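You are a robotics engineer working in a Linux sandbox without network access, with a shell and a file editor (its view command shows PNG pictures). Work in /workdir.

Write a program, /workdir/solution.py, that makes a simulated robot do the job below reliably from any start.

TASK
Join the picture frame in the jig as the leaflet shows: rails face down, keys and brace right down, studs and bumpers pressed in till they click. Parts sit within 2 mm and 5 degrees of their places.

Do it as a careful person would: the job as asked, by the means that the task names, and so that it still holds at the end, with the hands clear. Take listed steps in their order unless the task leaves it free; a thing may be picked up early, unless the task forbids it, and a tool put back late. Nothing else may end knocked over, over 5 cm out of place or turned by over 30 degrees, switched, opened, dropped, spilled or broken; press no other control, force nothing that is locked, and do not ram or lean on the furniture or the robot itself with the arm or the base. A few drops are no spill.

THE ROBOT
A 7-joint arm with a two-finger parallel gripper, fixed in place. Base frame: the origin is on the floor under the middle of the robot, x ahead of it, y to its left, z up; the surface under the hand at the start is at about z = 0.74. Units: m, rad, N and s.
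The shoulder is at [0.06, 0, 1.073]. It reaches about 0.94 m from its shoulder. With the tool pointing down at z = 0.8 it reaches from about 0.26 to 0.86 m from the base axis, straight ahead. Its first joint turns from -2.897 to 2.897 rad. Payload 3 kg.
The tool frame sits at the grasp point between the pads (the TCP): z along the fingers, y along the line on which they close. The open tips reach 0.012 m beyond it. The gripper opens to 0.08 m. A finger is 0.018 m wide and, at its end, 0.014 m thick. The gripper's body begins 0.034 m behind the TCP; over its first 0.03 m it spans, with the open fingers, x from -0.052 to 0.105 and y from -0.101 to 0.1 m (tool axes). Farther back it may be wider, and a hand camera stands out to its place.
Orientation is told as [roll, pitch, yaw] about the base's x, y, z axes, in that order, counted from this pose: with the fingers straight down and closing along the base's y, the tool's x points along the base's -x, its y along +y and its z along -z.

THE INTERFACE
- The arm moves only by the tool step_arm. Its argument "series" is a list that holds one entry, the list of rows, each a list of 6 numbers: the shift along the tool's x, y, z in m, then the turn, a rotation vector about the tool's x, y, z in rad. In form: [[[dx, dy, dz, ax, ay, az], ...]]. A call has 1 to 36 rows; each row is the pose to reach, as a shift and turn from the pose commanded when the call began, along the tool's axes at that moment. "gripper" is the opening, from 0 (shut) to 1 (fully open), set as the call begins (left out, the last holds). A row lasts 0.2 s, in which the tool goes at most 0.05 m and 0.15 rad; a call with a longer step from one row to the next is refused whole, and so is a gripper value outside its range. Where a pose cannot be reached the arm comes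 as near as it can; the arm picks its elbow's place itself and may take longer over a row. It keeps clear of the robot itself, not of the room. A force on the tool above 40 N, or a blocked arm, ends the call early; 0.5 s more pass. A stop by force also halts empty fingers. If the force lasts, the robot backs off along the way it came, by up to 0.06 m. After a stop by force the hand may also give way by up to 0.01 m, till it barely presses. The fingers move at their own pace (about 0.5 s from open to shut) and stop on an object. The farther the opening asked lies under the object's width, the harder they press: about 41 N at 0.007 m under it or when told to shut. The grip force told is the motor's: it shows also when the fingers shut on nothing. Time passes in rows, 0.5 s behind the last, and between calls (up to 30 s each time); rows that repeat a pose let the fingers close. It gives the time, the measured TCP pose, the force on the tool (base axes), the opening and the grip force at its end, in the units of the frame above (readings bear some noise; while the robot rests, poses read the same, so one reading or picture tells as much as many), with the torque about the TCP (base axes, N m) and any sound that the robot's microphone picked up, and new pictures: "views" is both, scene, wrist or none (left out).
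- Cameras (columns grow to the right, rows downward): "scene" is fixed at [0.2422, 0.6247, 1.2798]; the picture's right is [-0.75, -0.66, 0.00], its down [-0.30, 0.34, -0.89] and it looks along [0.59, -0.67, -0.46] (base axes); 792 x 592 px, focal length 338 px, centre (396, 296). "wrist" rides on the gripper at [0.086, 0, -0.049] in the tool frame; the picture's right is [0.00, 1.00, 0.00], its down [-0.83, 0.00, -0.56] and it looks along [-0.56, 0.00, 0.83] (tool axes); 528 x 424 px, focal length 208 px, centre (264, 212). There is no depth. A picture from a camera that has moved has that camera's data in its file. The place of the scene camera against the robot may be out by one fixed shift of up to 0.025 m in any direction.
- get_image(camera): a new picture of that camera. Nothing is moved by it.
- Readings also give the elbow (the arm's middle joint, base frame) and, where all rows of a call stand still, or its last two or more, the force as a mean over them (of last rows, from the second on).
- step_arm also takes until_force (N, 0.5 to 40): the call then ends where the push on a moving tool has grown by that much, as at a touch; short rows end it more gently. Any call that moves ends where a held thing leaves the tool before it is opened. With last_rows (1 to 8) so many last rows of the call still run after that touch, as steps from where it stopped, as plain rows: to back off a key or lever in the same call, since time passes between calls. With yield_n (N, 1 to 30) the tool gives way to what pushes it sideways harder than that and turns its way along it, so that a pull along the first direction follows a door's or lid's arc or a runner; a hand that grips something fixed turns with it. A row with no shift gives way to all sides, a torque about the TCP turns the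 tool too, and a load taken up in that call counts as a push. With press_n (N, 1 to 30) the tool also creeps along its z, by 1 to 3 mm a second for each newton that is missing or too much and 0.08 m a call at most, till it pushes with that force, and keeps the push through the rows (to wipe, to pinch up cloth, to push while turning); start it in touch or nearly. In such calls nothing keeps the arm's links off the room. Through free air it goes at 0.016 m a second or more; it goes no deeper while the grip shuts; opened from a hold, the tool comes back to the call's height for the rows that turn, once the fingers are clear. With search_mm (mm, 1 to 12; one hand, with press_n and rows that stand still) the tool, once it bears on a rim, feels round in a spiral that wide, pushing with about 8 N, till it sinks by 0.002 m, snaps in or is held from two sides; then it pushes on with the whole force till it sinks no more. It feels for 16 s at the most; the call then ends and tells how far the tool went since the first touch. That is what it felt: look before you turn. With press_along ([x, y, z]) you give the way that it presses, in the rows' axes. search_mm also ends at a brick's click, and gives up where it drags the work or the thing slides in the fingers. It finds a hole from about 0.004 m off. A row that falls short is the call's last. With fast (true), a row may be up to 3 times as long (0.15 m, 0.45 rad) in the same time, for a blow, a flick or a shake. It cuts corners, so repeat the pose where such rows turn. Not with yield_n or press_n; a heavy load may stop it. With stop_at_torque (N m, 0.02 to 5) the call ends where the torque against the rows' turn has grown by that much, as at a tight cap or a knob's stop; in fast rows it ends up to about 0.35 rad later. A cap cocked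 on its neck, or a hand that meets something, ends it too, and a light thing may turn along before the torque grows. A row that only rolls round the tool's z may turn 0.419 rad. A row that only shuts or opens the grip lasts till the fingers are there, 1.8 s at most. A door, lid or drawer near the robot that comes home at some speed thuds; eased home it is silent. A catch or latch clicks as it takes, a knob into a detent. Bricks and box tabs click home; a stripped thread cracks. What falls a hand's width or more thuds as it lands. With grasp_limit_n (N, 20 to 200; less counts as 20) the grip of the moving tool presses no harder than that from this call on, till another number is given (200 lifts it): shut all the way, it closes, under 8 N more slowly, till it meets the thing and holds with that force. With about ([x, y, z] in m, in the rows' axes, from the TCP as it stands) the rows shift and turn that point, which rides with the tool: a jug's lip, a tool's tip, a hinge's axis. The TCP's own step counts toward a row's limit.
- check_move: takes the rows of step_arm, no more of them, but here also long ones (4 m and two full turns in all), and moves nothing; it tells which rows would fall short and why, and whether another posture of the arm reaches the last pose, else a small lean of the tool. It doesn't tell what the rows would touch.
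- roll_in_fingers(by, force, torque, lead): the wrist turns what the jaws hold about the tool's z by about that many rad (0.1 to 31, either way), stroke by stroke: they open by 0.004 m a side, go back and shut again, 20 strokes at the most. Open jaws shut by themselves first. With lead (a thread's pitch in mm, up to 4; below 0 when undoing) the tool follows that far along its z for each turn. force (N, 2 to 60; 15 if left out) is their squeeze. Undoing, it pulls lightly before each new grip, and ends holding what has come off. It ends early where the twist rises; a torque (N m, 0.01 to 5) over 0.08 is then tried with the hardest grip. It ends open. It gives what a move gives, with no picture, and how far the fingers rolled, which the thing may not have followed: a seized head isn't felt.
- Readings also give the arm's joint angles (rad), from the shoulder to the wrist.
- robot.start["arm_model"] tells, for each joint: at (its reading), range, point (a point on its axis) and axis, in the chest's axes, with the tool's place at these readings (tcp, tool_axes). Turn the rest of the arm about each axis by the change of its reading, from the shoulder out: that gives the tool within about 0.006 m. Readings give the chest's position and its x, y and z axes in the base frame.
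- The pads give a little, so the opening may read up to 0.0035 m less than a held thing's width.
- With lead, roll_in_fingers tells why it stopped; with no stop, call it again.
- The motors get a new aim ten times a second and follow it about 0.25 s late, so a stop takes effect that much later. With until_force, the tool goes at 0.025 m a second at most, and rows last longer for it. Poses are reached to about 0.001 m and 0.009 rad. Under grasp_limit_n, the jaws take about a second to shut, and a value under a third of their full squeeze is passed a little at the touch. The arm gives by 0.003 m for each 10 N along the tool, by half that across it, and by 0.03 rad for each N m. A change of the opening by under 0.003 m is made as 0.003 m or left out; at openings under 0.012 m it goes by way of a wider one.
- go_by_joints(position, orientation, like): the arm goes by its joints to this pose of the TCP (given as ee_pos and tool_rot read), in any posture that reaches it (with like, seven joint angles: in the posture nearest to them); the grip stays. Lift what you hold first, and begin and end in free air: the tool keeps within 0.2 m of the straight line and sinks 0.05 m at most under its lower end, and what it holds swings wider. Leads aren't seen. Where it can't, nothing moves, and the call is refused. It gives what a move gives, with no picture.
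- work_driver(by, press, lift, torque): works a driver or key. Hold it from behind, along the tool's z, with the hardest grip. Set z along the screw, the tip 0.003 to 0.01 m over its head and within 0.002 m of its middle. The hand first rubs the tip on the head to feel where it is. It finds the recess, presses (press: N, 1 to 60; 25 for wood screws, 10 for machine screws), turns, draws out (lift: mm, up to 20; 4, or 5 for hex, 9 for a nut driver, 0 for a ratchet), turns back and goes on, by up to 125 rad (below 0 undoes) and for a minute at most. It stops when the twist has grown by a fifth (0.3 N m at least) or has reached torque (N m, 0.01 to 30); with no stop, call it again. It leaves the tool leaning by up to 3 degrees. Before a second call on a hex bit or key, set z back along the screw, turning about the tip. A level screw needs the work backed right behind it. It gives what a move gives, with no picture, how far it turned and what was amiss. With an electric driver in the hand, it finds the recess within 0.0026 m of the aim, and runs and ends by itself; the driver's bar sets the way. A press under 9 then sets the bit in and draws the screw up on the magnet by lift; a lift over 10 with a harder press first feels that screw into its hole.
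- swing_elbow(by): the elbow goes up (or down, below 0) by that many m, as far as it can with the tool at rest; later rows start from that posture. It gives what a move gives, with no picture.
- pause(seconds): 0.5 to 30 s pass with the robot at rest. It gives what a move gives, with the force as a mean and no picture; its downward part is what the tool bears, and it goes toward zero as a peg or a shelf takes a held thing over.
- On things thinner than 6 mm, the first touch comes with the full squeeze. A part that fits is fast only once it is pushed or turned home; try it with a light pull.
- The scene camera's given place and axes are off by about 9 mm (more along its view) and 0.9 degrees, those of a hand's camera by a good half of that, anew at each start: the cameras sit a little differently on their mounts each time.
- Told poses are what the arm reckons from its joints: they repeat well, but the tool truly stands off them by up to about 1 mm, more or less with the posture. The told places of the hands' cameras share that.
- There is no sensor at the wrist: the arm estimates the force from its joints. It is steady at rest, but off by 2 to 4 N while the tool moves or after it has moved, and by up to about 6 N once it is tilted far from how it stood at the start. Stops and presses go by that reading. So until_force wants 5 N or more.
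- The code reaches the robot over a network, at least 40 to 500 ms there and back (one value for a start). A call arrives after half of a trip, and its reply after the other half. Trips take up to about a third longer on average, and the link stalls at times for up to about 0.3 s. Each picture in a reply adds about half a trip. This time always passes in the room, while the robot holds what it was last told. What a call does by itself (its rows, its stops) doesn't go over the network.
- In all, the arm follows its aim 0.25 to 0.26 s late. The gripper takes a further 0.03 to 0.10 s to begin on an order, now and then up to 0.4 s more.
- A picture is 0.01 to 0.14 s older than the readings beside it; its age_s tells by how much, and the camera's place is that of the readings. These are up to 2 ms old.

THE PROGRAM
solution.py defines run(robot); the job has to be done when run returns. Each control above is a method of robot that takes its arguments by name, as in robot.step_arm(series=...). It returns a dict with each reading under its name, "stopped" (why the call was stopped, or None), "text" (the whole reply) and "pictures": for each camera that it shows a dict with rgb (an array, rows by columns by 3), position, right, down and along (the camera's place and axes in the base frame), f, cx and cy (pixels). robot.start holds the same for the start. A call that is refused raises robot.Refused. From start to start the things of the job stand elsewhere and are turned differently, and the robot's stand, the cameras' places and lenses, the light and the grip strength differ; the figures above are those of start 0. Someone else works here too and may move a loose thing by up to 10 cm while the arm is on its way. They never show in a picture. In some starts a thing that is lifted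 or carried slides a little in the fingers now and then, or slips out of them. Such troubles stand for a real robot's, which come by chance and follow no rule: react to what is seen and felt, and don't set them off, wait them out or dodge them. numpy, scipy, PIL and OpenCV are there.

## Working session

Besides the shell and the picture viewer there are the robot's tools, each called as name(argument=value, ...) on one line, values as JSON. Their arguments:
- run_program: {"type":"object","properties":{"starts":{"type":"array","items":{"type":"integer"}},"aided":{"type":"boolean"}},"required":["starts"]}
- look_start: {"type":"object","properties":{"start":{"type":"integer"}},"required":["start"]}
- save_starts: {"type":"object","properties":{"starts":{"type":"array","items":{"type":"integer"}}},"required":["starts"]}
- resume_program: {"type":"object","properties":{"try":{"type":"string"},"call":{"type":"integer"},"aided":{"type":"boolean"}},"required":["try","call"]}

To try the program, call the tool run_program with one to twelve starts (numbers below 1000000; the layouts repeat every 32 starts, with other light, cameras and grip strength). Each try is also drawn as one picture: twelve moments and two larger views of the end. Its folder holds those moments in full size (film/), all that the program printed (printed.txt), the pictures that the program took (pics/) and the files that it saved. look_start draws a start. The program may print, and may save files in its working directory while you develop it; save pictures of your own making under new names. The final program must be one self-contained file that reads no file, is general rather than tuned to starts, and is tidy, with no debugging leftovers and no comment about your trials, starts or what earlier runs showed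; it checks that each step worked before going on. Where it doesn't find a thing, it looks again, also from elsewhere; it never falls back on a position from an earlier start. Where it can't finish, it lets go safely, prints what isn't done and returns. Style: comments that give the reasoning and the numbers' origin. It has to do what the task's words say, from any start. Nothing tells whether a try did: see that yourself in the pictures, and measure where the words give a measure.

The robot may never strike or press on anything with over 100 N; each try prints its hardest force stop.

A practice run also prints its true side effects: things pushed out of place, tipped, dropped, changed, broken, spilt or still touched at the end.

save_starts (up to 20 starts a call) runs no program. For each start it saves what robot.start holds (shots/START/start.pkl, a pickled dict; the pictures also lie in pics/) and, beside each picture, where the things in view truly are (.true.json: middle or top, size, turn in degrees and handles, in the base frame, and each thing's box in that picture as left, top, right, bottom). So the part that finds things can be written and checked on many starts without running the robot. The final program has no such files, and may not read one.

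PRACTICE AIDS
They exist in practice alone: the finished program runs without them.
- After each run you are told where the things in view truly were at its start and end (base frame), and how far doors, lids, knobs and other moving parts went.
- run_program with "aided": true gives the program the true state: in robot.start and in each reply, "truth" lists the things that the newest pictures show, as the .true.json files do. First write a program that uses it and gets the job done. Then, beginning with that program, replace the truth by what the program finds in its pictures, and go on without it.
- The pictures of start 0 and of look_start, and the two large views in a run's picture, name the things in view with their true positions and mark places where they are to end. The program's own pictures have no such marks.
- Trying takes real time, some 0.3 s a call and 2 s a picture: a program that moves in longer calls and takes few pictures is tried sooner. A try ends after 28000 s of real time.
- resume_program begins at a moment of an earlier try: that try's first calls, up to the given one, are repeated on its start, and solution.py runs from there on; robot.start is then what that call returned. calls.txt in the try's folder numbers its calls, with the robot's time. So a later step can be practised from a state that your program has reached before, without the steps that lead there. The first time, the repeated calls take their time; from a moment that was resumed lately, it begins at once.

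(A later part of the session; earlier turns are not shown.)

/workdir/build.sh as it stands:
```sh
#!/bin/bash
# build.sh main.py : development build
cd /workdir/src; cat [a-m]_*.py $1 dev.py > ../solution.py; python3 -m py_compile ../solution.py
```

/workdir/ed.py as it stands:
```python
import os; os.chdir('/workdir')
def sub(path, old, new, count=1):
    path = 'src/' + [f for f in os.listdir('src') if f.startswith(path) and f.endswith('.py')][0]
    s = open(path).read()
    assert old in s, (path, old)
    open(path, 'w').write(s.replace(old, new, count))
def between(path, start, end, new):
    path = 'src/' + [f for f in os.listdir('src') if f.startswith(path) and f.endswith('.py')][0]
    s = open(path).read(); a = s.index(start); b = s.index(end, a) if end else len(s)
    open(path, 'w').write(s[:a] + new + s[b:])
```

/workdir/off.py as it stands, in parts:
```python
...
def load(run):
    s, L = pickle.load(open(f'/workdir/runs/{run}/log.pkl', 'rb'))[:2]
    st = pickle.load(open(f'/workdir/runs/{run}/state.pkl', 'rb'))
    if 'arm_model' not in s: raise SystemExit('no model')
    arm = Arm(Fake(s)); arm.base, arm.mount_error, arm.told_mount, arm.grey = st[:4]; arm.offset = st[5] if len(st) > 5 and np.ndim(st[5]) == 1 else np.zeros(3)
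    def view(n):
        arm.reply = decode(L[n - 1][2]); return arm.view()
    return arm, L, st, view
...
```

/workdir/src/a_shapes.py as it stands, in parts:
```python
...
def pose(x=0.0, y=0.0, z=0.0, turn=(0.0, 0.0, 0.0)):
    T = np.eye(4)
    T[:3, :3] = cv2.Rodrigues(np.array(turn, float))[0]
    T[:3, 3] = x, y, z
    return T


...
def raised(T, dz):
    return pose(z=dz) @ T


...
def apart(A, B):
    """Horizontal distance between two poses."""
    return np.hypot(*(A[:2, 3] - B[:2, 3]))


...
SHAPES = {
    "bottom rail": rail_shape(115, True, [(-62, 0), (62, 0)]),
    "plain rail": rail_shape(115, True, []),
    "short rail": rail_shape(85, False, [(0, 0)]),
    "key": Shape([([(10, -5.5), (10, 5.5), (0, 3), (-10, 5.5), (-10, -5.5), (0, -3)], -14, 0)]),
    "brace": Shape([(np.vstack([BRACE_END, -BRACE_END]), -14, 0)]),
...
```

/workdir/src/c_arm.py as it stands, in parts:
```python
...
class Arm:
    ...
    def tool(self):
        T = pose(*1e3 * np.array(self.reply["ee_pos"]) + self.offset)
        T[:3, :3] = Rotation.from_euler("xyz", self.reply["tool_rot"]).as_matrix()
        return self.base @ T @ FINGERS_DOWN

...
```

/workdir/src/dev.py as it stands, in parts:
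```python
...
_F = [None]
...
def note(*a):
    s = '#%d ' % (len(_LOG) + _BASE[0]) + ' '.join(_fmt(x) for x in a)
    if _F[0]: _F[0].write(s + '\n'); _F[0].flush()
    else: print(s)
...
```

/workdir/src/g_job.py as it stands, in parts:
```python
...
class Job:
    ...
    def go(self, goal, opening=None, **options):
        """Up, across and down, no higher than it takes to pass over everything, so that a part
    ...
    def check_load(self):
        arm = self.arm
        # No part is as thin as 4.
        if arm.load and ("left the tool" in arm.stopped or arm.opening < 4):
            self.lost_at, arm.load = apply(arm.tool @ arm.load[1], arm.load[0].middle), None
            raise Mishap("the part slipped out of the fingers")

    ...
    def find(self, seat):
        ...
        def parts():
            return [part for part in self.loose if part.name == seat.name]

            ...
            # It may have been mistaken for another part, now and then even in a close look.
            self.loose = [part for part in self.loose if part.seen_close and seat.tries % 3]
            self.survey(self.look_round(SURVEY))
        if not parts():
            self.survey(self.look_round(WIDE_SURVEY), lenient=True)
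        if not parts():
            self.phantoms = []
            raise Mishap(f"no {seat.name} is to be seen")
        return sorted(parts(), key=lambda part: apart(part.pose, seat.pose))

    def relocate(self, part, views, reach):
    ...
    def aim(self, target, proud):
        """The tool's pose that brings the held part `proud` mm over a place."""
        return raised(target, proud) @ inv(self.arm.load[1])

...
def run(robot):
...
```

```bash
cd /workdir && python3 - <<'E'
from ed import *
sub('g_', '''        return sorted(parts(), key=lambda part: apart(part.pose, seat.pose))
''', '''        # One that has dropped right by the seat would be in the way of any other.
        found = sorted(parts(), key=lambda part: apart(part.pose, seat.pose))
        return found[:1] if apart(found[0].pose, seat.pose) < 35 else found
''')
E
cat > src/x_hoverdrop.py <<'E'

import random as _rnd
_R = _rnd.Random()
_hover = Job.hover
def hover(self, target, proud):
    arm = self.arm
    name = next(n for n, s in SHAPES.items() if s is arm.load[0])
    if _R.random() < 0.3:
        self.go(pose(_R.uniform(-10, 10), _R.uniform(-10, 10), _R.uniform(6, 14)) @ self.aim(target, proud))
        arm.run([arm.tool] * 2, arm.opening + 12)
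        note('DROPPED', name, arm.tool[:3, 3])
        arm.run([raised(arm.tool, 25)]); arm.run([arm.tool] * 2, 0)
        arm.reply = dict(arm.reply, stopped='the held thing left the tool')
        self.check_load()
    _hover(self, target, proud)
Job.hover = hover
import builtins as _b
def print(*a): (note if _F[0] else _b.print)(*a)
E
./build.sh x_hoverdrop.py; cat summ.py | head -40
```

```text
"""compact digest of runs: summ.py PREFIX [-v]"""
import sys, glob, re, numpy as np
for d in sorted(glob.glob(f'/workdir/runs/{sys.argv[1]}*'), key=lambda d: (d.split('/')[-1][:3], int(d.split('start')[1].split('_')[0]))):
    try: T = open(d + '/notes.txt').read().splitlines()
    except FileNotFoundError: continue
    out = []
    for l in T:
        w = l.split()
        if len(w) < 2: continue
        n, k = w[0], w[1]
        if k == 'plate': out.append('plate%s/%s' % (w[2], w[-1]))
        elif k == 'drag': out.append('DRAG')
        elif k == 'MISHAP': out.append('\n   ' + n + ' !' + ' '.join(w[2:])[:60] + '\n  ')
        elif k == 'left': out.append('%s%.0f' % (w[2][:2], float(w[3])))
        elif k == 'searched': out.append('(s%.0f %s)' % (float(w[2]), re.search(r'\[(.*?)\]', l).group(1)))
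        elif k == 'rail' and w[2] == 'at':
            v = np.array(re.search(r'\[(.*?)\]', l).group(1).split(), float); out.append('r%.0f' % v[2])
        elif k == 'lay': out.append('lay')
        elif k == 'in':
            m = re.search(r'in hand \D+ (\S+) (\[.*?\]) (\[.*?\])(.*)', l); a = float(m[1])
            s = np.array(m[2][1:-1].split(), float); r = np.array(m[3][1:-1].split(), float)
            t = re.search(r'TRUE \[(.*?)\] tilt (\d+) vs (\d+)', l); off = False
            if t:
                v = np.array(t[1].split(), float); off = np.hypot(v[0] - s[0], v[2] - s[2]) > 2.6
            if np.hypot(s[0], s[2]) > 1.6 or abs(r[1]) > 3 or off or a < 0.3:
                out.append('\n   %s %s %.2f x%.1f z%.1f t%.0f%s\n  ' % (n, w[3], a, s[0], s[2], r[1], ' true x%.1f z%.1f %s/%s' % (v[0], v[2], t[2], t[3]) if t else ''))
        elif k == 'board' and (np.hypot(*map(float, re.search(r'\[(.*?)\]', l).group(1).split())) > 5): out.append(l)
        elif k == 'SEATED':
            v = np.array(re.search(r'\[(.*?)\]', l).group(1).split(), float); s = float(w[-1])
            if (s < (.8 if w[2] == 'key' else .45) or np.hypot(*v[:2]) > 2.4) and s > 0.1: out.append('[%s %s off %.1f sc %.2f]' % (n, w[2], np.hypot(*v[:2]), s))
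        elif k == 'pressed' and (int(w[2]) >= 30 or w[-1] == 'True'): out.append('P' + w[2] + w[-1][0])
        elif k == 'Traceback': out.append('CRASH')
        elif k == 'cpu': out.append('end' + n)
    print(d.split('/')[-1], re.sub(r'\n\s*\n', '\n', ' '.join(out)))
```

run_program(starts=[195,196,197,198,199,200], aided=true)

```text
start 195: the program ran to its end; ended at 878 s after 419 calls; force stops 0; side effects: none; picture: runs/049_start195/film.png
truly, at the start (base frame, m): bottom rail middle [0.675, 0.471, 0.759], turned 0.0 degrees; plain rail middle [0.675, 0.396, 0.759], turned 0.0 degrees; short rail middle [0.715, 0.321, 0.759], turned 0.0 degrees; short rail middle [0.725, -0.124, 0.759], turned 0.0 degrees; dovetail key middle [0.56, -0.315, 0.768], turned -90.0 degrees; dovetail key middle [0.61, -0.315, 0.768], turned -90.0 degrees; dovetail key middle [0.66, -0.315, 0.768], turned -90.0 degrees; dovetail key middle [0.71, -0.315, 0.768], turned -90.0 degrees; pine brace middle [0.721, -0.246, 0.756], turned 91.0 degrees; hanging stud middle [0.468, -0.12, 0.748], turned -169.0 degrees; rubber bumper middle [0.522, 0.335, 0.759], turned 150.0 degrees; hanging stud middle [0.485, -0.168, 0.748], turned -122.0 degrees; rubber bumper middle [0.553, 0.246, 0.759], turned -134.0 degrees; corner jig middle [0.655, 0.07, 0.759], turned -90.0 degrees
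truly, at the end (base frame, m): bottom rail middle [0.586, 0.069, 0.771], turned -90.0 degrees; plain rail middle [0.724, 0.07, 0.771], turned 90.0 degrees; short rail middle [0.655, 0.169, 0.771], turned 180.0 degrees; short rail middle [0.655, -0.03, 0.771], turned 0.0 degrees; dovetail key middle [0.586, -0.03, 0.775], turned -44.0 degrees; dovetail key middle [0.586, 0.168, 0.775], turned -135.0 degrees; dovetail key middle [0.724, 0.169, 0.775], turned -44.0 degrees; dovetail key middle [0.724, -0.03, 0.775], turned -135.0 degrees; pine brace middle [0.655, 0.069, 0.775], turned 90.0 degrees; hanging stud middle [0.655, 0.171, 0.786], turned 82.0 degrees; rubber bumper middle [0.584, 0.131, 0.784], turned 165.0 degrees; hanging stud middle [0.655, -0.032, 0.786], turned -83.0 degrees; rubber bumper middle [0.584, 0.007, 0.784], turned -81.0 degrees; corner jig middle [0.655, 0.07, 0.759], turned -90.0 degrees; green work board middle [0.675, 0.07, 0.751], turned -90.0 degrees; joining leaflet middle [0.945, 0.07, 0.873], turned -90.0 degrees

start 196: the program ran to its end; ended at 972 s after 415 calls; force stops 0; side effects: none; picture: runs/049_start196/film.png
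truly, at the start (base frame, m): bottom rail middle [0.25, 0.775, 0.759], turned 45.0 degrees; plain rail middle [0.303, 0.722, 0.759], turned 45.0 degrees; short rail middle [0.399, 0.705, 0.759], turned -126.0 degrees; short rail middle [0.706, 0.39, 0.759], turned 45.0 degrees; dovetail key middle [0.725, 0.138, 0.768], turned -45.0 degrees; dovetail key middle [0.76, 0.174, 0.768], turned -45.0 degrees; dovetail key middle [0.795, 0.209, 0.768], turned -45.0 degrees; dovetail key middle [0.831, 0.244, 0.768], turned -45.0 degrees; pine brace middle [0.86, 0.317, 0.756], turned 78.0 degrees; hanging stud middle [0.573, 0.281, 0.757], turned 79.0 degrees; rubber bumper middle [0.259, 0.552, 0.759], turned -69.0 degrees; hanging stud middle [0.697, 0.178, 0.757], turned 115.0 degrees; rubber bumper middle [0.343, 0.465, 0.759], turned 28.0 degrees
truly, at the end (base frame, m): bottom rail middle [0.471, 0.429, 0.771], turned -45.0 degrees; plain rail middle [0.569, 0.527, 0.771], turned 135.0 degrees; short rail middle [0.45, 0.548, 0.771], turned -135.0 degrees; short rail middle [0.59, 0.408, 0.771], turned 45.0 degrees; dovetail key middle [0.401, 0.499, 0.775], turned -90.0 degrees; dovetail key middle [0.541, 0.359, 0.775], turned -1.0 degrees; dovetail key middle [0.498, 0.597, 0.775], turned 0.0 degrees; dovetail key middle [0.639, 0.457, 0.775], turned -90.0 degrees; pine brace middle [0.52, 0.478, 0.775], turned -45.0 degrees; hanging stud middle [0.448, 0.55, 0.786], turned 128.0 degrees; rubber bumper middle [0.513, 0.384, 0.784], turned -69.0 degrees; hanging stud middle [0.592, 0.406, 0.786], turned -66.0 degrees; rubber bumper middle [0.425, 0.472, 0.784], turned 29.0 degrees; corner jig middle [0.52, 0.478, 0.759], turned -45.0 degrees; green work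 board middle [0.534, 0.492, 0.751], turned -45.0 degrees; joining leaflet middle [0.724, 0.682, 0.873], turned -45.0 degrees

start 197: the program ran to its end; ended at 763 s after 386 calls; force stops 0; side effects: none; picture: runs/049_start197/film.png
truly, at the start (base frame, m): bottom rail middle [0.226, 0.779, 0.759], turned 22.0 degrees; plain rail middle [0.303, 0.722, 0.759], turned 45.0 degrees; short rail middle [0.384, 0.697, 0.759], turned 45.0 degrees; short rail middle [0.706, 0.39, 0.759], turned 45.0 degrees; dovetail key middle [0.725, 0.138, 0.768], turned -45.0 degrees; dovetail key middle [0.76, 0.174, 0.768], turned -45.0 degrees; dovetail key middle [0.795, 0.209, 0.768], turned -45.0 degrees; dovetail key middle [0.831, 0.244, 0.768], turned -45.0 degrees; pine brace middle [0.779, 0.319, 0.756], turned 76.0 degrees; hanging stud middle [0.583, 0.236, 0.757], turned -107.0 degrees; hanging stud middle [0.629, 0.2, 0.757], turned -147.0 degrees; corner jig middle [0.52, 0.478, 0.759], turned -45.0 degrees; green work board middle [0.534, 0.492, 0.751], turned -45.0 degrees
truly, at the end (base frame, m): bottom rail middle [0.471, 0.428, 0.771], turned -45.0 degrees; plain rail middle [0.569, 0.527, 0.771], turned 135.0 degrees; short rail middle [0.45, 0.548, 0.771], turned -135.0 degrees; short rail middle [0.59, 0.408, 0.771], turned 45.0 degrees; dovetail key middle [0.541, 0.358, 0.775], turned 3.0 degrees; dovetail key middle [0.401, 0.499, 0.775], turned -91.0 degrees; dovetail key middle [0.499, 0.596, 0.775], turned 1.0 degrees; dovetail key middle [0.639, 0.456, 0.775], turned -90.0 degrees; pine brace middle [0.52, 0.477, 0.775], turned 135.0 degrees; hanging stud middle [0.448, 0.549, 0.786], turned -143.0 degrees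; rubber bumper middle [0.513, 0.383, 0.784], turned -152.0 degrees; hanging stud middle [0.592, 0.406, 0.786], turned -33.0 degrees; rubber bumper middle [0.425, 0.47, 0.784], turned 93.0 degrees; corner jig middle [0.52, 0.478, 0.759], turned -45.0 degrees; green work board middle [0.534, 0.492, 0.751], turned -45.0 degrees; joining leaflet middle [0.724, 0.682, 0.873], turned -45.0 degrees

start 198: the program ran to its end; ended at 927 s after 378 calls; force stops 0; side effects: none; picture: runs/049_start198/film.png
truly, at the start (base frame, m): bottom rail middle [0.635, 0.416, 0.759], turned 141.0 degrees; plain rail middle [0.625, 0.296, 0.759], turned 0.0 degrees; short rail middle [0.665, 0.221, 0.759], turned 0.0 degrees; short rail middle [0.698, -0.198, 0.759], turned 0.0 degrees; dovetail key middle [0.51, -0.415, 0.768], turned -90.0 degrees; dovetail key middle [0.56, -0.415, 0.768], turned -90.0 degrees; dovetail key middle [0.61, -0.415, 0.768], turned -90.0 degrees; dovetail key middle [0.66, -0.415, 0.768], turned -90.0 degrees; pine brace middle [0.756, -0.318, 0.756], turned 57.0 degrees; hanging stud middle [0.482, -0.233, 0.757], turned 168.0 degrees; rubber bumper middle [0.429, 0.229, 0.75], turned 24.0 degrees; hanging stud middle [0.531, -0.327, 0.757], turned 46.0 degrees; rubber bumper middle [0.515, 0.185, 0.764], turned -90.0 degrees; corner jig middle [0.605, -0.03, 0.759], turned -90.0 degrees; green work board middle [0.625, -0.03, 0.751], turned -90.0 degrees
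truly, at the end (base frame, m): bottom rail middle [0.536, -0.03, 0.771], turned -90.0 degrees; plain rail middle [0.675, -0.03, 0.771], turned 90.0 degrees; short rail middle [0.605, 0.069, 0.771], turned 180.0 degrees; short rail middle [0.606, -0.129, 0.771], turned 0.0 degrees; dovetail key middle [0.536, -0.129, 0.775], turned -45.0 degrees; dovetail key middle [0.536, 0.069, 0.775], turned -135.0 degrees; dovetail key middle [0.675, 0.069, 0.775], turned -44.0 degrees; dovetail key middle [0.675, -0.129, 0.775], turned -135.0 degrees; pine brace middle [0.605, -0.03, 0.775], turned -90.0 degrees; hanging stud middle [0.605, 0.072, 0.786], turned -5.0 degrees; rubber bumper middle [0.534, -0.092, 0.784], turned -22.0 degrees; hanging stud middle [0.606, -0.132, 0.786], turned -112.0 degrees; rubber bumper middle [0.534, 0.032, 0.784], turned -119.0 degrees; corner jig middle [0.605, -0.03, 0.759], turned -90.0 degrees; green work board middle [0.625, -0.03, 0.751], turned -90.0 degrees; joining leaflet middle [0.895, -0.03, 0.873], turned -90.0 degrees
truly, parts that move: screw press platen slides from 0 (shut) to 60 (open) mm: 0 at the start, 0 to 0 on the way, 0 at the end

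start 199: the program ran to its end; ended at 872 s after 435 calls; force stops 0; side effects: none; picture: runs/049_start199/film.png
truly, at the start (base frame, m): bottom rail middle [0.25, 0.775, 0.759], turned 45.0 degrees; plain rail middle [0.303, 0.722, 0.759], turned 45.0 degrees; short rail middle [0.396, 0.691, 0.759], turned -105.0 degrees; short rail middle [0.706, 0.39, 0.759], turned 45.0 degrees; dovetail key middle [0.725, 0.138, 0.768], turned -45.0 degrees; dovetail key middle [0.76, 0.174, 0.768], turned -45.0 degrees; dovetail key middle [0.795, 0.209, 0.768], turned -45.0 degrees; dovetail key middle [0.831, 0.244, 0.768], turned -45.0 degrees; pine brace middle [0.771, 0.326, 0.756], turned -45.0 degrees; hanging stud middle [0.556, 0.206, 0.752], turned -145.0 degrees; rubber bumper middle [0.232, 0.574, 0.759], turned 25.0 degrees; hanging stud middle [0.582, 0.161, 0.748], turned -172.0 degrees; rubber bumper middle [0.336, 0.472, 0.759], turned 19.0 degrees
truly, at the end (base frame, m): bottom rail middle [0.47, 0.429, 0.771], turned -45.0 degrees; plain rail middle [0.569, 0.527, 0.771], turned 135.0 degrees; short rail middle [0.45, 0.548, 0.771], turned -135.0 degrees; short rail middle [0.59, 0.408, 0.771], turned 45.0 degrees; dovetail key middle [0.4, 0.499, 0.775], turned -92.0 degrees; dovetail key middle [0.541, 0.359, 0.775], turned 0.0 degrees; dovetail key middle [0.498, 0.597, 0.775], turned 0.0 degrees; dovetail key middle [0.639, 0.457, 0.775], turned -91.0 degrees; pine brace middle [0.519, 0.478, 0.775], turned -45.0 degrees; hanging stud middle [0.448, 0.549, 0.786], turned 163.0 degrees; rubber bumper middle [0.425, 0.471, 0.784], turned 40.0 degrees; hanging stud middle [0.592, 0.406, 0.786], turned -53.0 degrees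; rubber bumper middle [0.513, 0.384, 0.784], turned 157.0 degrees; corner jig middle [0.52, 0.478, 0.759], turned -45.0 degrees; green work board middle [0.534, 0.492, 0.751], turned -45.0 degrees; joining leaflet middle [0.724, 0.682, 0.873], turned -45.0 degrees

start 200: the program ran to its end; ended at 1755 s after 647 calls; force stops 0; side effects: none; picture: runs/049_start200/film.png
truly, at the start (base frame, m): bottom rail middle [0.25, 0.775, 0.759], turned 45.0 degrees; plain rail middle [0.303, 0.722, 0.759], turned 45.0 degrees; short rail middle [0.385, 0.697, 0.759], turned 45.0 degrees; short rail middle [0.706, 0.39, 0.759], turned 45.0 degrees; dovetail key middle [0.725, 0.138, 0.768], turned -45.0 degrees; dovetail key middle [0.76, 0.173, 0.768], turned -45.0 degrees; dovetail key middle [0.795, 0.209, 0.768], turned -45.0 degrees; dovetail key middle [0.831, 0.244, 0.768], turned -45.0 degrees; pine brace middle [0.795, 0.305, 0.756], turned -45.0 degrees; hanging stud middle [0.527, 0.198, 0.748], turned -4.0 degrees; rubber bumper middle [0.269, 0.601, 0.764], turned -45.0 degrees; hanging stud middle [0.67, 0.14, 0.757], turned 41.0 degrees; rubber bumper middle [0.296, 0.527, 0.759], turned -87.0 degrees
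truly, at the end (base frame, m): bottom rail middle [0.471, 0.429, 0.771], turned -45.0 degrees; plain rail middle [0.569, 0.527, 0.771], turned 135.0 degrees; short rail middle [0.45, 0.548, 0.771], turned -135.0 degrees; short rail middle [0.59, 0.407, 0.771], turned 45.0 degrees; dovetail key middle [0.401, 0.499, 0.775], turned -90.0 degrees; dovetail key middle [0.499, 0.597, 0.775], turned 1.0 degrees; dovetail key middle [0.639, 0.457, 0.775], turned -90.0 degrees; pine brace middle [0.52, 0.478, 0.775], turned -45.0 degrees; hanging stud middle [0.448, 0.55, 0.786], turned 143.0 degrees; rubber bumper middle [0.437, 0.444, 0.791], turned -174.0 degrees; hanging stud middle [0.592, 0.406, 0.786], turned -53.0 degrees; rubber bumper middle [0.426, 0.471, 0.784], turned -84.0 degrees; green work board middle [0.534, 0.491, 0.751], turned -45.0 degrees; corner jig middle [0.52, 0.477, 0.759], turned -45.0 degrees; joining leaflet middle [0.725, 0.682, 0.873], turned -45.0 degrees
```

```bash
cd /workdir && for d in runs/049_*; do echo $d; grep "DROPPED\|MISHAP\|Giving\|Error\| drag " $d/notes.txt | cut -c1-90; done
```

```text
runs/049_start195
#102 DROPPED key [-97.97 -63.72  63.22]
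#104 MISHAP the part slipped out of the fingers 
#201 DROPPED brace [-6.52  7.49 61.99]
#203 MISHAP the part slipped out of the fingers 
#274 DROPPED stud [117.14  -6.27  67.01]
#276 MISHAP the part slipped out of the fingers 
#309 DROPPED bumper [-57.89 -68.8   67.69]
#311 MISHAP the part slipped out of the fingers 
#344 MISHAP the bumper is not where it was 
#351 MISHAP there is no room or reach for taking the bumper 
runs/049_start196
#102 DROPPED key [-89.01 -64.56  63.33]
#104 MISHAP the part slipped out of the fingers 
#108 drag key [-55.72 -42.39  43.9 ] [18.13 17.22  0.  ]
#282 DROPPED stud [-116.46    0.14   64.95]
#284 MISHAP the part slipped out of the fingers 
#296 DROPPED stud [-108.98    0.73   68.96]
#298 MISHAP the part slipped out of the fingers 
runs/049_start197
#163 DROPPED key [-99.    77.47  61.44]
#165 MISHAP the part slipped out of the fingers 
#177 DROPPED key [-106.6    62.19   67.46]
#179 MISHAP the part slipped out of the fingers 
#247 DROPPED stud [-113.26   -7.61   64.97]
#249 MISHAP the part slipped out of the fingers 
#261 DROPPED stud [-102.65    2.73   70.45]
#263 MISHAP the part slipped out of the fingers 
runs/049_start198
#20 MISHAP the bottom rail is not where it was 
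#31 MISHAP the part slipped out of the fingers 
#118 DROPPED key [-106.83  -64.79   69.03]
#120 MISHAP the part slipped out of the fingers 
#173 DROPPED key [91.37 64.32 67.39]
#175 MISHAP the part slipped out of the fingers 
runs/049_start199
#121 DROPPED key [ 88.98 -64.48  61.5 ]
#123 MISHAP the part slipped out of the fingers 
#197 DROPPED brace [ -2.45 -10.35  65.81]
#199 MISHAP the part slipped out of the fingers 
#227 DROPPED brace [ 8.2  -3.47 62.09]
#229 MISHAP the part slipped out of the fingers 
#311 DROPPED stud [101.83  -2.21  70.73]
#313 MISHAP the part slipped out of the fingers 
#348 DROPPED bumper [-53.66 -76.61  71.54]
#350 MISHAP the part slipped out of the fingers 
runs/049_start200
#64 MISHAP the part slipped out of the fingers 
#116 DROPPED key [-104.83  -77.92   64.25]
#118 MISHAP the part slipped out of the fingers 
#284 DROPPED stud [105.66  -1.84  72.26]
#286 MISHAP the part slipped out of the fingers 
#299 DROPPED stud [104.53  -4.39  68.56]
#301 MISHAP the part slipped out of the fingers 
#315 DROPPED stud [103.39   9.89  75.76]
#317 MISHAP the part slipped out of the fingers 
#348 DROPPED bumper [-55.89 -80.59  65.48]
#350 MISHAP the part slipped out of the fingers 
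#362 MISHAP the arm fell short () 
#377 DROPPED bumper [-65.8  -79.46  72.57]
#379 MISHAP the part slipped out of the fingers 
#422 MISHAP the bumper does not sit right 
#451 MISHAP the bumper is not where it was 
#456 MISHAP the bumper is not where it was 
#474 MISHAP the bumper is not where it was 
#480 MISHAP the bumper is not where it was 
#498 MISHAP the bumper is not where it was 
#502 MISHAP the bumper is not where it was 
#520 MISHAP the bumper is not where it was 
#542 MISHAP the bumper is not where it was 
#562 MISHAP the bumper is not where it was 
#581 MISHAP the bumper is not where it was 
#587 MISHAP the bumper is not where it was 
#607 MISHAP the bumper is not where it was 
#627 MISHAP the bumper is not where it was 
#646 MISHAP the bumper is not where it was 
#646 Giving up: the bumper would not go in.  Not done: bumper
```

```bash
cd /workdir && sed -n '/^#379 /,/^#480 /p' runs/049_start200/notes.txt | grep -v "  run\|hover\|  rail\|  jig" | cut -c1-170 | head -90; head -20 tile.py
```

```text
#379 MISHAP the part slipped out of the fingers 
#379 Trying again: the part slipped out of the fingers.
#379 checkpoint
#381 SEATED bottom rail [ 0.15 -0.32  0.02] [ 0.    0.   -0.04] 0.85
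#381 SEATED plain rail [ 0.5  -0.11  0.01] [-0.   -0.    0.15] 0.93
#381 SEATED short rail [ 0.96 -0.12  0.02] [-0.    0.    0.17] 0.94
#381 SEATED short rail [-0.06  0.13  0.01] [-0.   -0.    0.04] 0.86
#381 SEATED key [0. 0. 0.] 1.00
#381 SEATED key [0. 0. 0.] 1.00
#381 SEATED key [0. 0. 0.] 0.95
#381 SEATED key [0. 0. 0.] 1.00
#381 SEATED brace [-0.49 -0.34  0.01] [-0.    0.    0.24] 1.00
#381   fit stu 0.60 1.0,
#381 SEATED stud [ 0.32 -0.59  0.01] [-0.01 -0.01 -0.  ] 0.60
#381   fit stu 0.75 1.0,
#381 SEATED stud [-0.81 -0.36  0.03] [-0.01  0.01  0.  ] 0.75
#383   fit bum 0.80 1.0, bum 0.70 1.0, bum 0.67 0.6, bum 0.66 -1.0, bum 0.65 0.6, bum 0.66 0.6,
#383   fit bum 0.30 0.0, bum 0.22 0.6, bum 0.30 0.0, bum 0.32 0.0, bum 0.31 -0.0, bum 0.33 -0.0,
#383   fit bum 0.24 0.6, bum 0.14 0.6, bum 0.26 0.6, bum 0.08 0.6, bum 0.10 0.0, bum 0.16 0.0,
#383   fit bum 0.13 0.0, bum 0.08 0.6, bum 0.08 0.6, bum 0.09 -0.0, bum 0.30 0.4, bum 0.12 -0.0,
#383   fit bum 0.49 0.6, bum 0.42 1.0, bum 0.39 -1.0, bum 0.35 -1.0, bum 0.40 0.6, bum 0.40 0.0,
#383   fit bum 0.34 0.0, bum 0.30 0.0, bum 0.26 -0.0, bum 0.30 0.6, bum 0.34 0.6, bum 0.28 0.0,
#383   fit bum 0.29 -0.0, bum 0.46 -0.0, bum 0.53 0.5, bum 0.00 0.0, bum 0.65 0.6, bum 0.61 0.6,
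#383   fit bum 0.29 1.0, bum 0.24 -0.0, bum 0.26 0.6, bum 0.28 0.0, bum 0.24 -0.0, bum 0.32 0.6,
#383   fit bum 0.39 1.0, bum 0.32 -1.0, bum 0.32 -1.0, bum 0.36 1.0, bum 0.39 0.6, bum 0.34 0.0,
#383   fit bum 0.24 0.7, bum 0.21 0.6, bum 0.19 1.0, bum 0.20 0.7, bum 0.21 0.7, bum 0.08 1.0,
#383 found bumper [-137.73 -140.17    1.36] 0.00 up 1.00 0.80 True
#383 hold bumper direct [ 0. -0.  3.] yaw 14.06 tilt 0.00 open 31.90 cost 0.81
#384   fit bum 0.70 -1.0, bum 0.75 1.0, bum 0.56 1.0, bum 0.56 -1.0, bum 0.45 0.6, bum 0.56 0.7,
#384 relocate bumper [-137.73 -140.17    1.36] -> bumper [-137.11 -140.81    1.57] 0.00 up 1.000 0.75
#384 hold bumper direct [ 0. -0.  3.] yaw 14.11 tilt 0.00 open 31.90 cost 0.81
#385   fit bum 0.69 -1.0, bum 0.66 1.0, bum 0.49 0.6, bum 0.38 0.6, bum 0.43 0.7, bum 0.40 -0.0,
#385 relocate bumper [-137.11 -140.81    1.57] -> bumper [-137.05 -140.87   10.73] -180.00 up -1.000 0.69
#385 hold bumper indirect [-10.68  -0.    12.32] yaw 118.88 tilt 49.85 open 31.79 cost 2.59
#386   fit bum 0.74 -1.0, bum 0.74 -1.0, bum 0.42 0.6, bum 0.45 1.0, bum 0.38 0.5, bum 0.42 0.6,
#386 relocate bumper [-137.05 -140.87   10.73] -> bumper [-137.35 -140.79   10.71] 180.00 up -1.000 0.74
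#386 hold bumper indirect [-10.68  -0.    12.32] yaw 118.85 tilt 49.85 open 31.78 cost 2.59
#390 grip 15.60 17.78 25.90 [ 0.68 -0.62 -0.31 -0.01  0.    0.  ]
#391 checkpoint
#391 lay down bumper True [-245.75  -15.75   16.39] 113.31 -29.79
#397 hold bumper direct [-4.34  0.    6.1 ] yaw 112.07 tilt 34.38 open 32.00 cost 1.35
#398   fit bum 0.67 -0.0, bum 0.67 -0.0, bum 0.41 1.0, bum 0.57 0.6, bum 0.53 0.6, bum 0.25 0.7,
#398 relocate bumper [-250.  -20.    9.] -> bumper [-248.62  -19.77    9.12] -140.71 up -0.000 0.67
#398 hold bumper direct [-4.34 -0.    6.1 ] yaw 109.74 tilt 34.38 open 32.00 cost 1.34
#399   fit bum 0.71 -0.0, bum 0.72 -0.0, bum 0.58 1.0, bum 0.72 -0.0, bum 0.55 0.6, bum 0.56 0.6,
#399 relocate bumper [-248.62  -19.77    9.12] -> bumper [-248.65  -19.7     9.1 ] -140.36 up -0.001 0.72
#399 hold bumper direct [-4.34 -0.    6.1 ] yaw 110.46 tilt 34.38 open 32.00 cost 1.34
#403 grip 15.20 18.00 26.00 [ 1.1  -0.01 -0.06 -0.   -0.    0.  ]
#404   held [0.55 0.55 0.55] 0
#404 in hand bumper 1.00 [0. 0. 0.] [-0. -0.  0.] [TRUE [-1.4 -0.3  1.3] tilt 93 vs 90]
#405   fit bum -0.07 1.0,
#405 SEATED bumper [ 2.47 -3.58 -0.02] [-0. -0. -0.] -0.07
#405   held [0.46 0.44 0.44] 0
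#405 in hand bumper 1.00 [-0.  0. -0.] [-0.  0. -0.] [TRUE [-1.   0.4  1.9] tilt 59 vs 56]
#405   place [-0.65 -0.16]
#413 searched -0.22 [ 1.62 -1.1 ] 
#413 left bumper -0.22 [ 1.17 -0.85] []
#417 touch 5.57
#418 pressed 24 4.38 [-0.10 -1.80 26.20] False
#419 pressed 30 4.18 [0.10 -1.10 29.60] False
#420 pressed 30 4.28 [-0.30 -1.30 31.50] False
#422   fit bum -0.03 1.0,
#422 SEATED bumper [ 3.5   2.79 -0.02] [ 0.01 -0.    0.  ] -0.03
#422 MISHAP the bumper does not sit right 
#422 Trying again: the bumper does not sit right.
#422 checkpoint
#424   elbow [0.9  0.55 0.   1.74 0.   0.85 0.  ] [0.89 0.55 0.00 1.74 -0.01 0.85 0.01] 
#425   fit bum 0.06 1.0,
#425 SEATED bumper [0.35 1.67 0.04] [ 0. -0.  0.] 0.06
#427   fit bum 0.84 0.0, bum 0.66 1.0, bum 0.85 0.0, bum 0.84 0.0, bum 0.74 0.7, bum 0.55 -0.0,
#427   fit bum 0.17 0.0, bum 0.16 0.6, bum 0.16 0.6, bum 0.13 -0.0, bum 0.13 -0.0, bum 0.10 0.6,
#427   fit bum 0.23 0.0, bum 0.29 0.6, bum 0.35 -1.0, bum 0.17 0.6, bum 0.31 0.6, bum 0.26 -0.0,
#427   fit bum 0.42 1.0, bum 0.38 0.5, bum 0.32 1.0, bum 0.31 -1.0, bum 0.38 0.6, bum 0.31 -1.0,
#427   fit bum 0.19 0.6, bum 0.15 0.6, bum 0.17 -0.0, bum 0.16 0.0, bum 0.17 -0.0, bum 0.11 0.6,
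#427   fit bum 0.30 0.6, bum 0.36 0.6, bum 0.34 0.6, bum 0.28 -0.0, bum 0.19 0.6, bum 0.35 0.0,
#427   fit bum 0.26 0.7, bum 0.19 0.7, bum 0.16 1.0, bum 0.21 0.7, bum 0.10 -1.0, bum 0.15 -0.0,
#427   fit bum 0.25 0.6, bum 0.22 0.6, bum 0.19 0.6, bum 0.17 0.6, bum 0.01 0.6, bum 0.28 0.6,
#427   fit bum 0.32 1.0, bum 0.30 1.0, bum 0.29 0.6, bum 0.30 0.6, bum 0.27 0.0, bum 0.28 -0.0,
#427   fit bum 0.09 -0.0, bum 0.08 -0.0, bum 0.10 -0.0, bum 0.10 -0.0, bum 0.06 0.0, bum 0.08 -0.0,
#427 found bumper [ -52.06 -195.62   -0.01] 16.43 up 0.00 0.85 True
#427 hold bumper direct [-4.97  0.    5.41] yaw 101.82 tilt 45.26 open 32.00 cost 1.42
#428   fit bum 0.70 -0.0, bum 0.47 1.0, bum 0.63 0.6, bum 0.55 -0.0, bum 0.46 0.5, bum 0.44 0.6,
#428 relocate bumper [ -52.06 -195.62   -0.01] -> bumper [ -52.11 -195.94    0.12] -156.58 up -0.000 0.70
#428 hold bumper direct [-4.97  0.    5.41] yaw 103.82 tilt 45.26 open 32.00 cost 1.42
#429   fit bum 0.74 0.0, bum 0.75 -0.0, bum 0.51 1.0, bum 0.74 -0.0, bum 0.63 0.6, bum 0.61 0.6,
#429 relocate bumper [ -52.11 -195.94    0.12] -> bumper [ -52.26 -196.1     0.21] -155.90 up -0.000 0.75
#429 hold bumper direct [-4.97 -0.    5.41] yaw 103.54 tilt 45.26 open 32.00 cost 1.42
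#433 grip 14.80 18.00 25.70 [ 0.05 -0.13 -0.45  0.01  0.    0.  ]
#434   held [0.63 0.64 0.64] 0
#434 in hand bumper 1.00 [ 0. -0.  0.] [ 0.  0. -0.] [TRUE [-2.1 -0.7 -0.1] tilt 93 vs 90]
"""tile.py run:call[:x,y,z][:size] ... -> /tmp/m.png"""
from off import *
tiles = []; cache = {}
for a in sys.argv[1:]:
    p = a.split(':'); run = p[0]
    if run not in cache: cache[run] = load(run)
    arm, L, st, view = cache[run]; v = view(int(p[1]))
    size = int(p[3]) if len(p) > 3 else 110
    c = v.project(np.array(p[2].split(','), float)) if len(p) > 2 and p[2] not in ('', 'h') else np.array([264., 290.]) if len(p) > 2 and p[2] == 'h' else None
    if c is None: im = cv2.resize(bgr(v), (400, 320), interpolation=cv2.INTER_AREA)
    else: im = cv2.resize(cv2.getRectSubPix(bgr(v), (size, size), tuple(c)), (320, 320), interpolation=cv2.INTER_CUBIC)
    cv2.putText(im, run[9:] + ':' + p[1], (3, 14), 0, 0.5, (255, 255, 0), 1); tiles.append(im)
rows = [np.hstack(tiles[i:i + 4]) for i in range(0, len(tiles), 4)]; W = max(r.shape[1] for r in rows)
cv2.imwrite('/tmp/m.png', np.vstack([np.pad(r, ((0, 0), (0, W - r.shape[1]), (0, 0))) for r in rows]))
```

```bash
cd /workdir && sed -n '/^#435 /,$p' runs/049_start200/notes.txt | grep -v "  run\|hover\|  rail\|  jig\|  fit\|SEATED [bpsk][olhetr][taoyua]\|Trying\|checkpoint\|elbow" | cut -c1-150 | head -70; R=049_start200; python3 tile.py $R:404:h $R:405:h $R:422:-62,-71,33:200 $R:448:-62,-71,33:200 $R:450 $R:451 $R:455 $R:456 2>&1 | tail -3
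```

```text
#435 SEATED bumper [-0.45  1.67  0.03] [-0. -0. -0.] 0.25
#435   held [0.48 0.49 0.49] 0
#435 in hand bumper 1.00 [-0.  0.  0.] [ 0. -0. -0.] [TRUE [-1.1  0.9  1.5] tilt 48 vs 45]
#435   place [-0.63  0.6 ]
#443 searched -1.55 [-0.12 -0.54] stopped in row 3: it sank and bears agai
#443 left bumper -1.55 [1.2  0.53] []
#447 touch 1.47
#448 pressed 24 -0.33 [-1.90 -3.60 24.90] True
#450 SEATED bumper [-0.34  0.75 -0.24] [-0. -0. -0.] 0.94
#450 hold bumper indirect [-5.29  0.    9.23] yaw -20.35 tilt -20.05 open 32.00 cost 1.13
#451 relocate bumper [-437.66    1.62    9.18] -> bumper [-439.58    9.87    0.02] -19.33 up 0.499 0.24
#451 MISHAP the bumper is not where it was 
#454 found bumper [-46.89 -97.81  20.96] -69.86 up 0.00 0.63 True
#455 relocate bumper [-46.89 -97.81  20.96] -> bumper [-53.65 -95.98  24.4 ] -160.01 up 0.937 0.46
#455 hold bumper indirect [-2.74  2.02  6.14] yaw -6.74 tilt 0.00 open 34.91 cost 7.34
#456 relocate bumper [-53.65 -95.98  24.4 ] -> bumper [-57.55 -97.65  21.06] -90.00 up 0.603 0.27
#456 MISHAP the bumper is not where it was 
#473 found bumper [ -29.78 -409.65    1.28] -0.00 up 1.00 0.53 True
#473 hold bumper direct [-0.77  0.    5.42] yaw 5.72 tilt 20.05 open 31.98 cost 2.93
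#474 relocate bumper [ -29.78 -409.65    1.28] -> bumper [ -26.8  -404.29   -0.02] -93.62 up 0.001 0.09
#474 MISHAP the bumper is not where it was 
#477 SEATED bumper [-0.22  0.57 -0.05] [-0. -0. -0.] 0.93
#479 found bumper [-38.29 -54.18  20.95] -27.21 up 0.00 0.76 True
#480 relocate bumper [-38.29 -54.18  20.95] -> bumper [-31.25 -46.9   43.72] 120.00 up 0.938 0.24
#480 MISHAP the bumper is not where it was 
#497 found bumper [ -34.84 -422.21   -0.21] -125.92 up 0.58 0.56 True
#497 hold bumper indirect [-4.15 -2.36  0.25] yaw -21.19 tilt 20.05 open 35.15 cost 10.21
#498 relocate bumper [ -34.84 -422.21   -0.21] -> bumper [ -30.24 -422.79   -0.  ] -87.20 up 0.000 0.05
#498 MISHAP the bumper is not where it was 
#501 found bumper [-37.71 -52.86  20.89] -36.08 up 0.00 0.75 True
#502 relocate bumper [-37.71 -52.86  20.89] -> bumper [-30.36 -45.18  43.52] -179.98 up 0.941 0.29
#502 MISHAP the bumper is not where it was 
#519 found bumper [ -30.61 -410.72    1.31] -0.00 up 1.00 0.58 True
#519 hold bumper direct [-0.77  0.    5.42] yaw 5.50 tilt 20.05 open 31.98 cost 2.93
#520 relocate bumper [ -30.61 -410.72    1.31] -> bumper [ -26.99 -404.82   -0.02] -86.53 up 0.001 0.13
#520 MISHAP the bumper is not where it was 
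#525 SEATED bumper [-0.42  0.72 -0.06] [-0. -0.  0.] 0.88
#541 found bumper [ -34.13 -421.46   -0.8 ] -71.88 up 0.64 0.55 True
#541 hold bumper direct [-0.41  0.    1.63] yaw 10.75 tilt 49.85 open 31.98 cost 2.45
#542 relocate bumper [ -34.13 -421.46   -0.8 ] -> bumper [ -27.27 -421.17    0.01] -95.90 up -0.000 0.04
#542 MISHAP the bumper is not where it was 
#561 found bumper [   9.16 -415.13   -0.79] -53.89 up 0.61 0.48 True
#561 hold bumper indirect [-5.62  1.19  3.49] yaw 28.08 tilt -20.05 open 33.94 cost 8.65
#562 relocate bumper [   9.16 -415.13   -0.79] -> bumper [   9.11 -418.21    0.02] 86.55 up 0.000 0.10
#562 MISHAP the bumper is not where it was 
#580 found bumper [  42.29 -410.32    1.3 ] -0.00 up 1.00 0.54 True
#580 hold bumper direct [-0.77  0.    5.42] yaw 21.90 tilt 20.05 open 31.98 cost 2.91
#581 relocate bumper [  42.29 -410.32    1.3 ] -> bumper [  36.24 -417.11    1.34] 0.00 up 1.000 0.02
#581 MISHAP the bumper is not where it was 
#586 found bumper [-50.68 -47.45  20.95] -71.86 up -0.00 0.75 True
#587 relocate bumper [-50.68 -47.45  20.95] -> bumper [-58.74 -42.55  27.77] 0.03 up 0.618 0.17
#587 MISHAP the bumper is not where it was 
#590 SEATED bumper [-0.43  0.73 -0.04] [-0. -0. -0.] 0.88
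#606 found bumper [   9.45 -415.31   -0.69] -54.05 up 0.64 0.47 True
#606 hold bumper direct [-0.29  0.    1.53] yaw 32.84 tilt 49.85 open 32.00 cost 4.48
#607 relocate bumper [   9.45 -415.31   -0.69] -> bumper [  13.23 -415.96    0.59] 79.76 up 0.162 0.22
#607 MISHAP the bumper is not where it was 
#626 found bumper [  42.85 -409.92    1.3 ] 0.00 up 1.00 0.58 True
#626 hold bumper direct [-0.77 -0.    5.42] yaw 22.02 tilt 20.05 open 31.98 cost 2.91
#627 relocate bumper [  42.85 -409.92    1.3 ] -> bumper [  45.81 -403.91   -0.  ] 8.74 up 0.000 0.04
#627 MISHAP the bumper is not where it was 
#645 found bumper [227.59 195.12  -0.01] 36.01 up 0.57 0.45 True
#646 relocate bumper [227.59 195.12  -0.01] -> bumper [221.4  201.52   0.01] -9.99 up -0.000 0.41
#646 MISHAP the bumper is not where it was 
#646 Giving up: the bumper would not go in.  Not done: bumper
#647 cpu 355.10
                                            ~~~~~~~~^^
  File "<string>", line 597, in view
AttributeError: 'Fake' object has no attribute 'get_image'
```

```bash
cd /workdir && R=049_start200; python3 tile.py $R:404:h $R:405:h $R:422:-62,-71,33:200 $R:450:-62,-71,33:200 $R:453:-40,-71,33 $R:455 $R:456 $R:479:-40,-71,33 $R:480 $R:587 $R:383:-137,-140,5 $R:385:-137,-140,5 2>&1 | tail -3; sed -n '/^def locate_small/,/^def locate_held/p' src/e_find.py
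```

```text
def locate_small(names, x, y, views, relief, reach, last=None):
    """A key, stud or bumper about there, whichever way up.  For a close look at a known part,
    `last` is that part."""
    levels = np.unique(np.round(relief.height(shifts_within(reach, reach / 2) + (x, y, 0))))

    def guesses(name, ways):
        return [(name, resting(name, x, y, z, yaw, attitude)) for z in levels for attitude, yaw in ways]

    def round_about(attitudes, count, span=2 * PI):
        return list(itertools.product(attitudes, np.arange(count) * span / count))

    plain, aslant = [(last.name, last.pose)] if last and last.seen_close else [], []
    for name in names:
        if name == "key":
            plain += guesses(name, round_about((UPRIGHT, ON_SIDE, LYING), 12, PI))
            tilts = [turn(k * PI / 8) for turn in (pitched, rolled) for k in (1, 2, 3)]
        else:
            plain += guesses(name, [(UPRIGHT, 0), (UPSIDE_DOWN, 0)] + round_about([LYING], 30)
                             + round_about([LEANING] * (name == "bumper"), 20))
            plain += [(name, resting(name, *hole, HOLDER_Z - 9, 0, UPRIGHT)) for hole in HOLDER_HOLES
                      if np.hypot(x - hole[0], y - hole[1]) < reach + 4]
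            tilts = [pitched(k * PI / 9) for k in range(1, 9)]
        aslant += guesses(name, round_about(tilts, 18))
    part = best_fit(plain, views, reach, 6)
    # Next to a step it may be propped up at any angle.
    if last and part.score < 0.58:
        other = best_fit(aslant, views, reach, 6)
        part = other if other.score > part.score + 0.08 else part
    return part


def locate_held(name, held, view):
```

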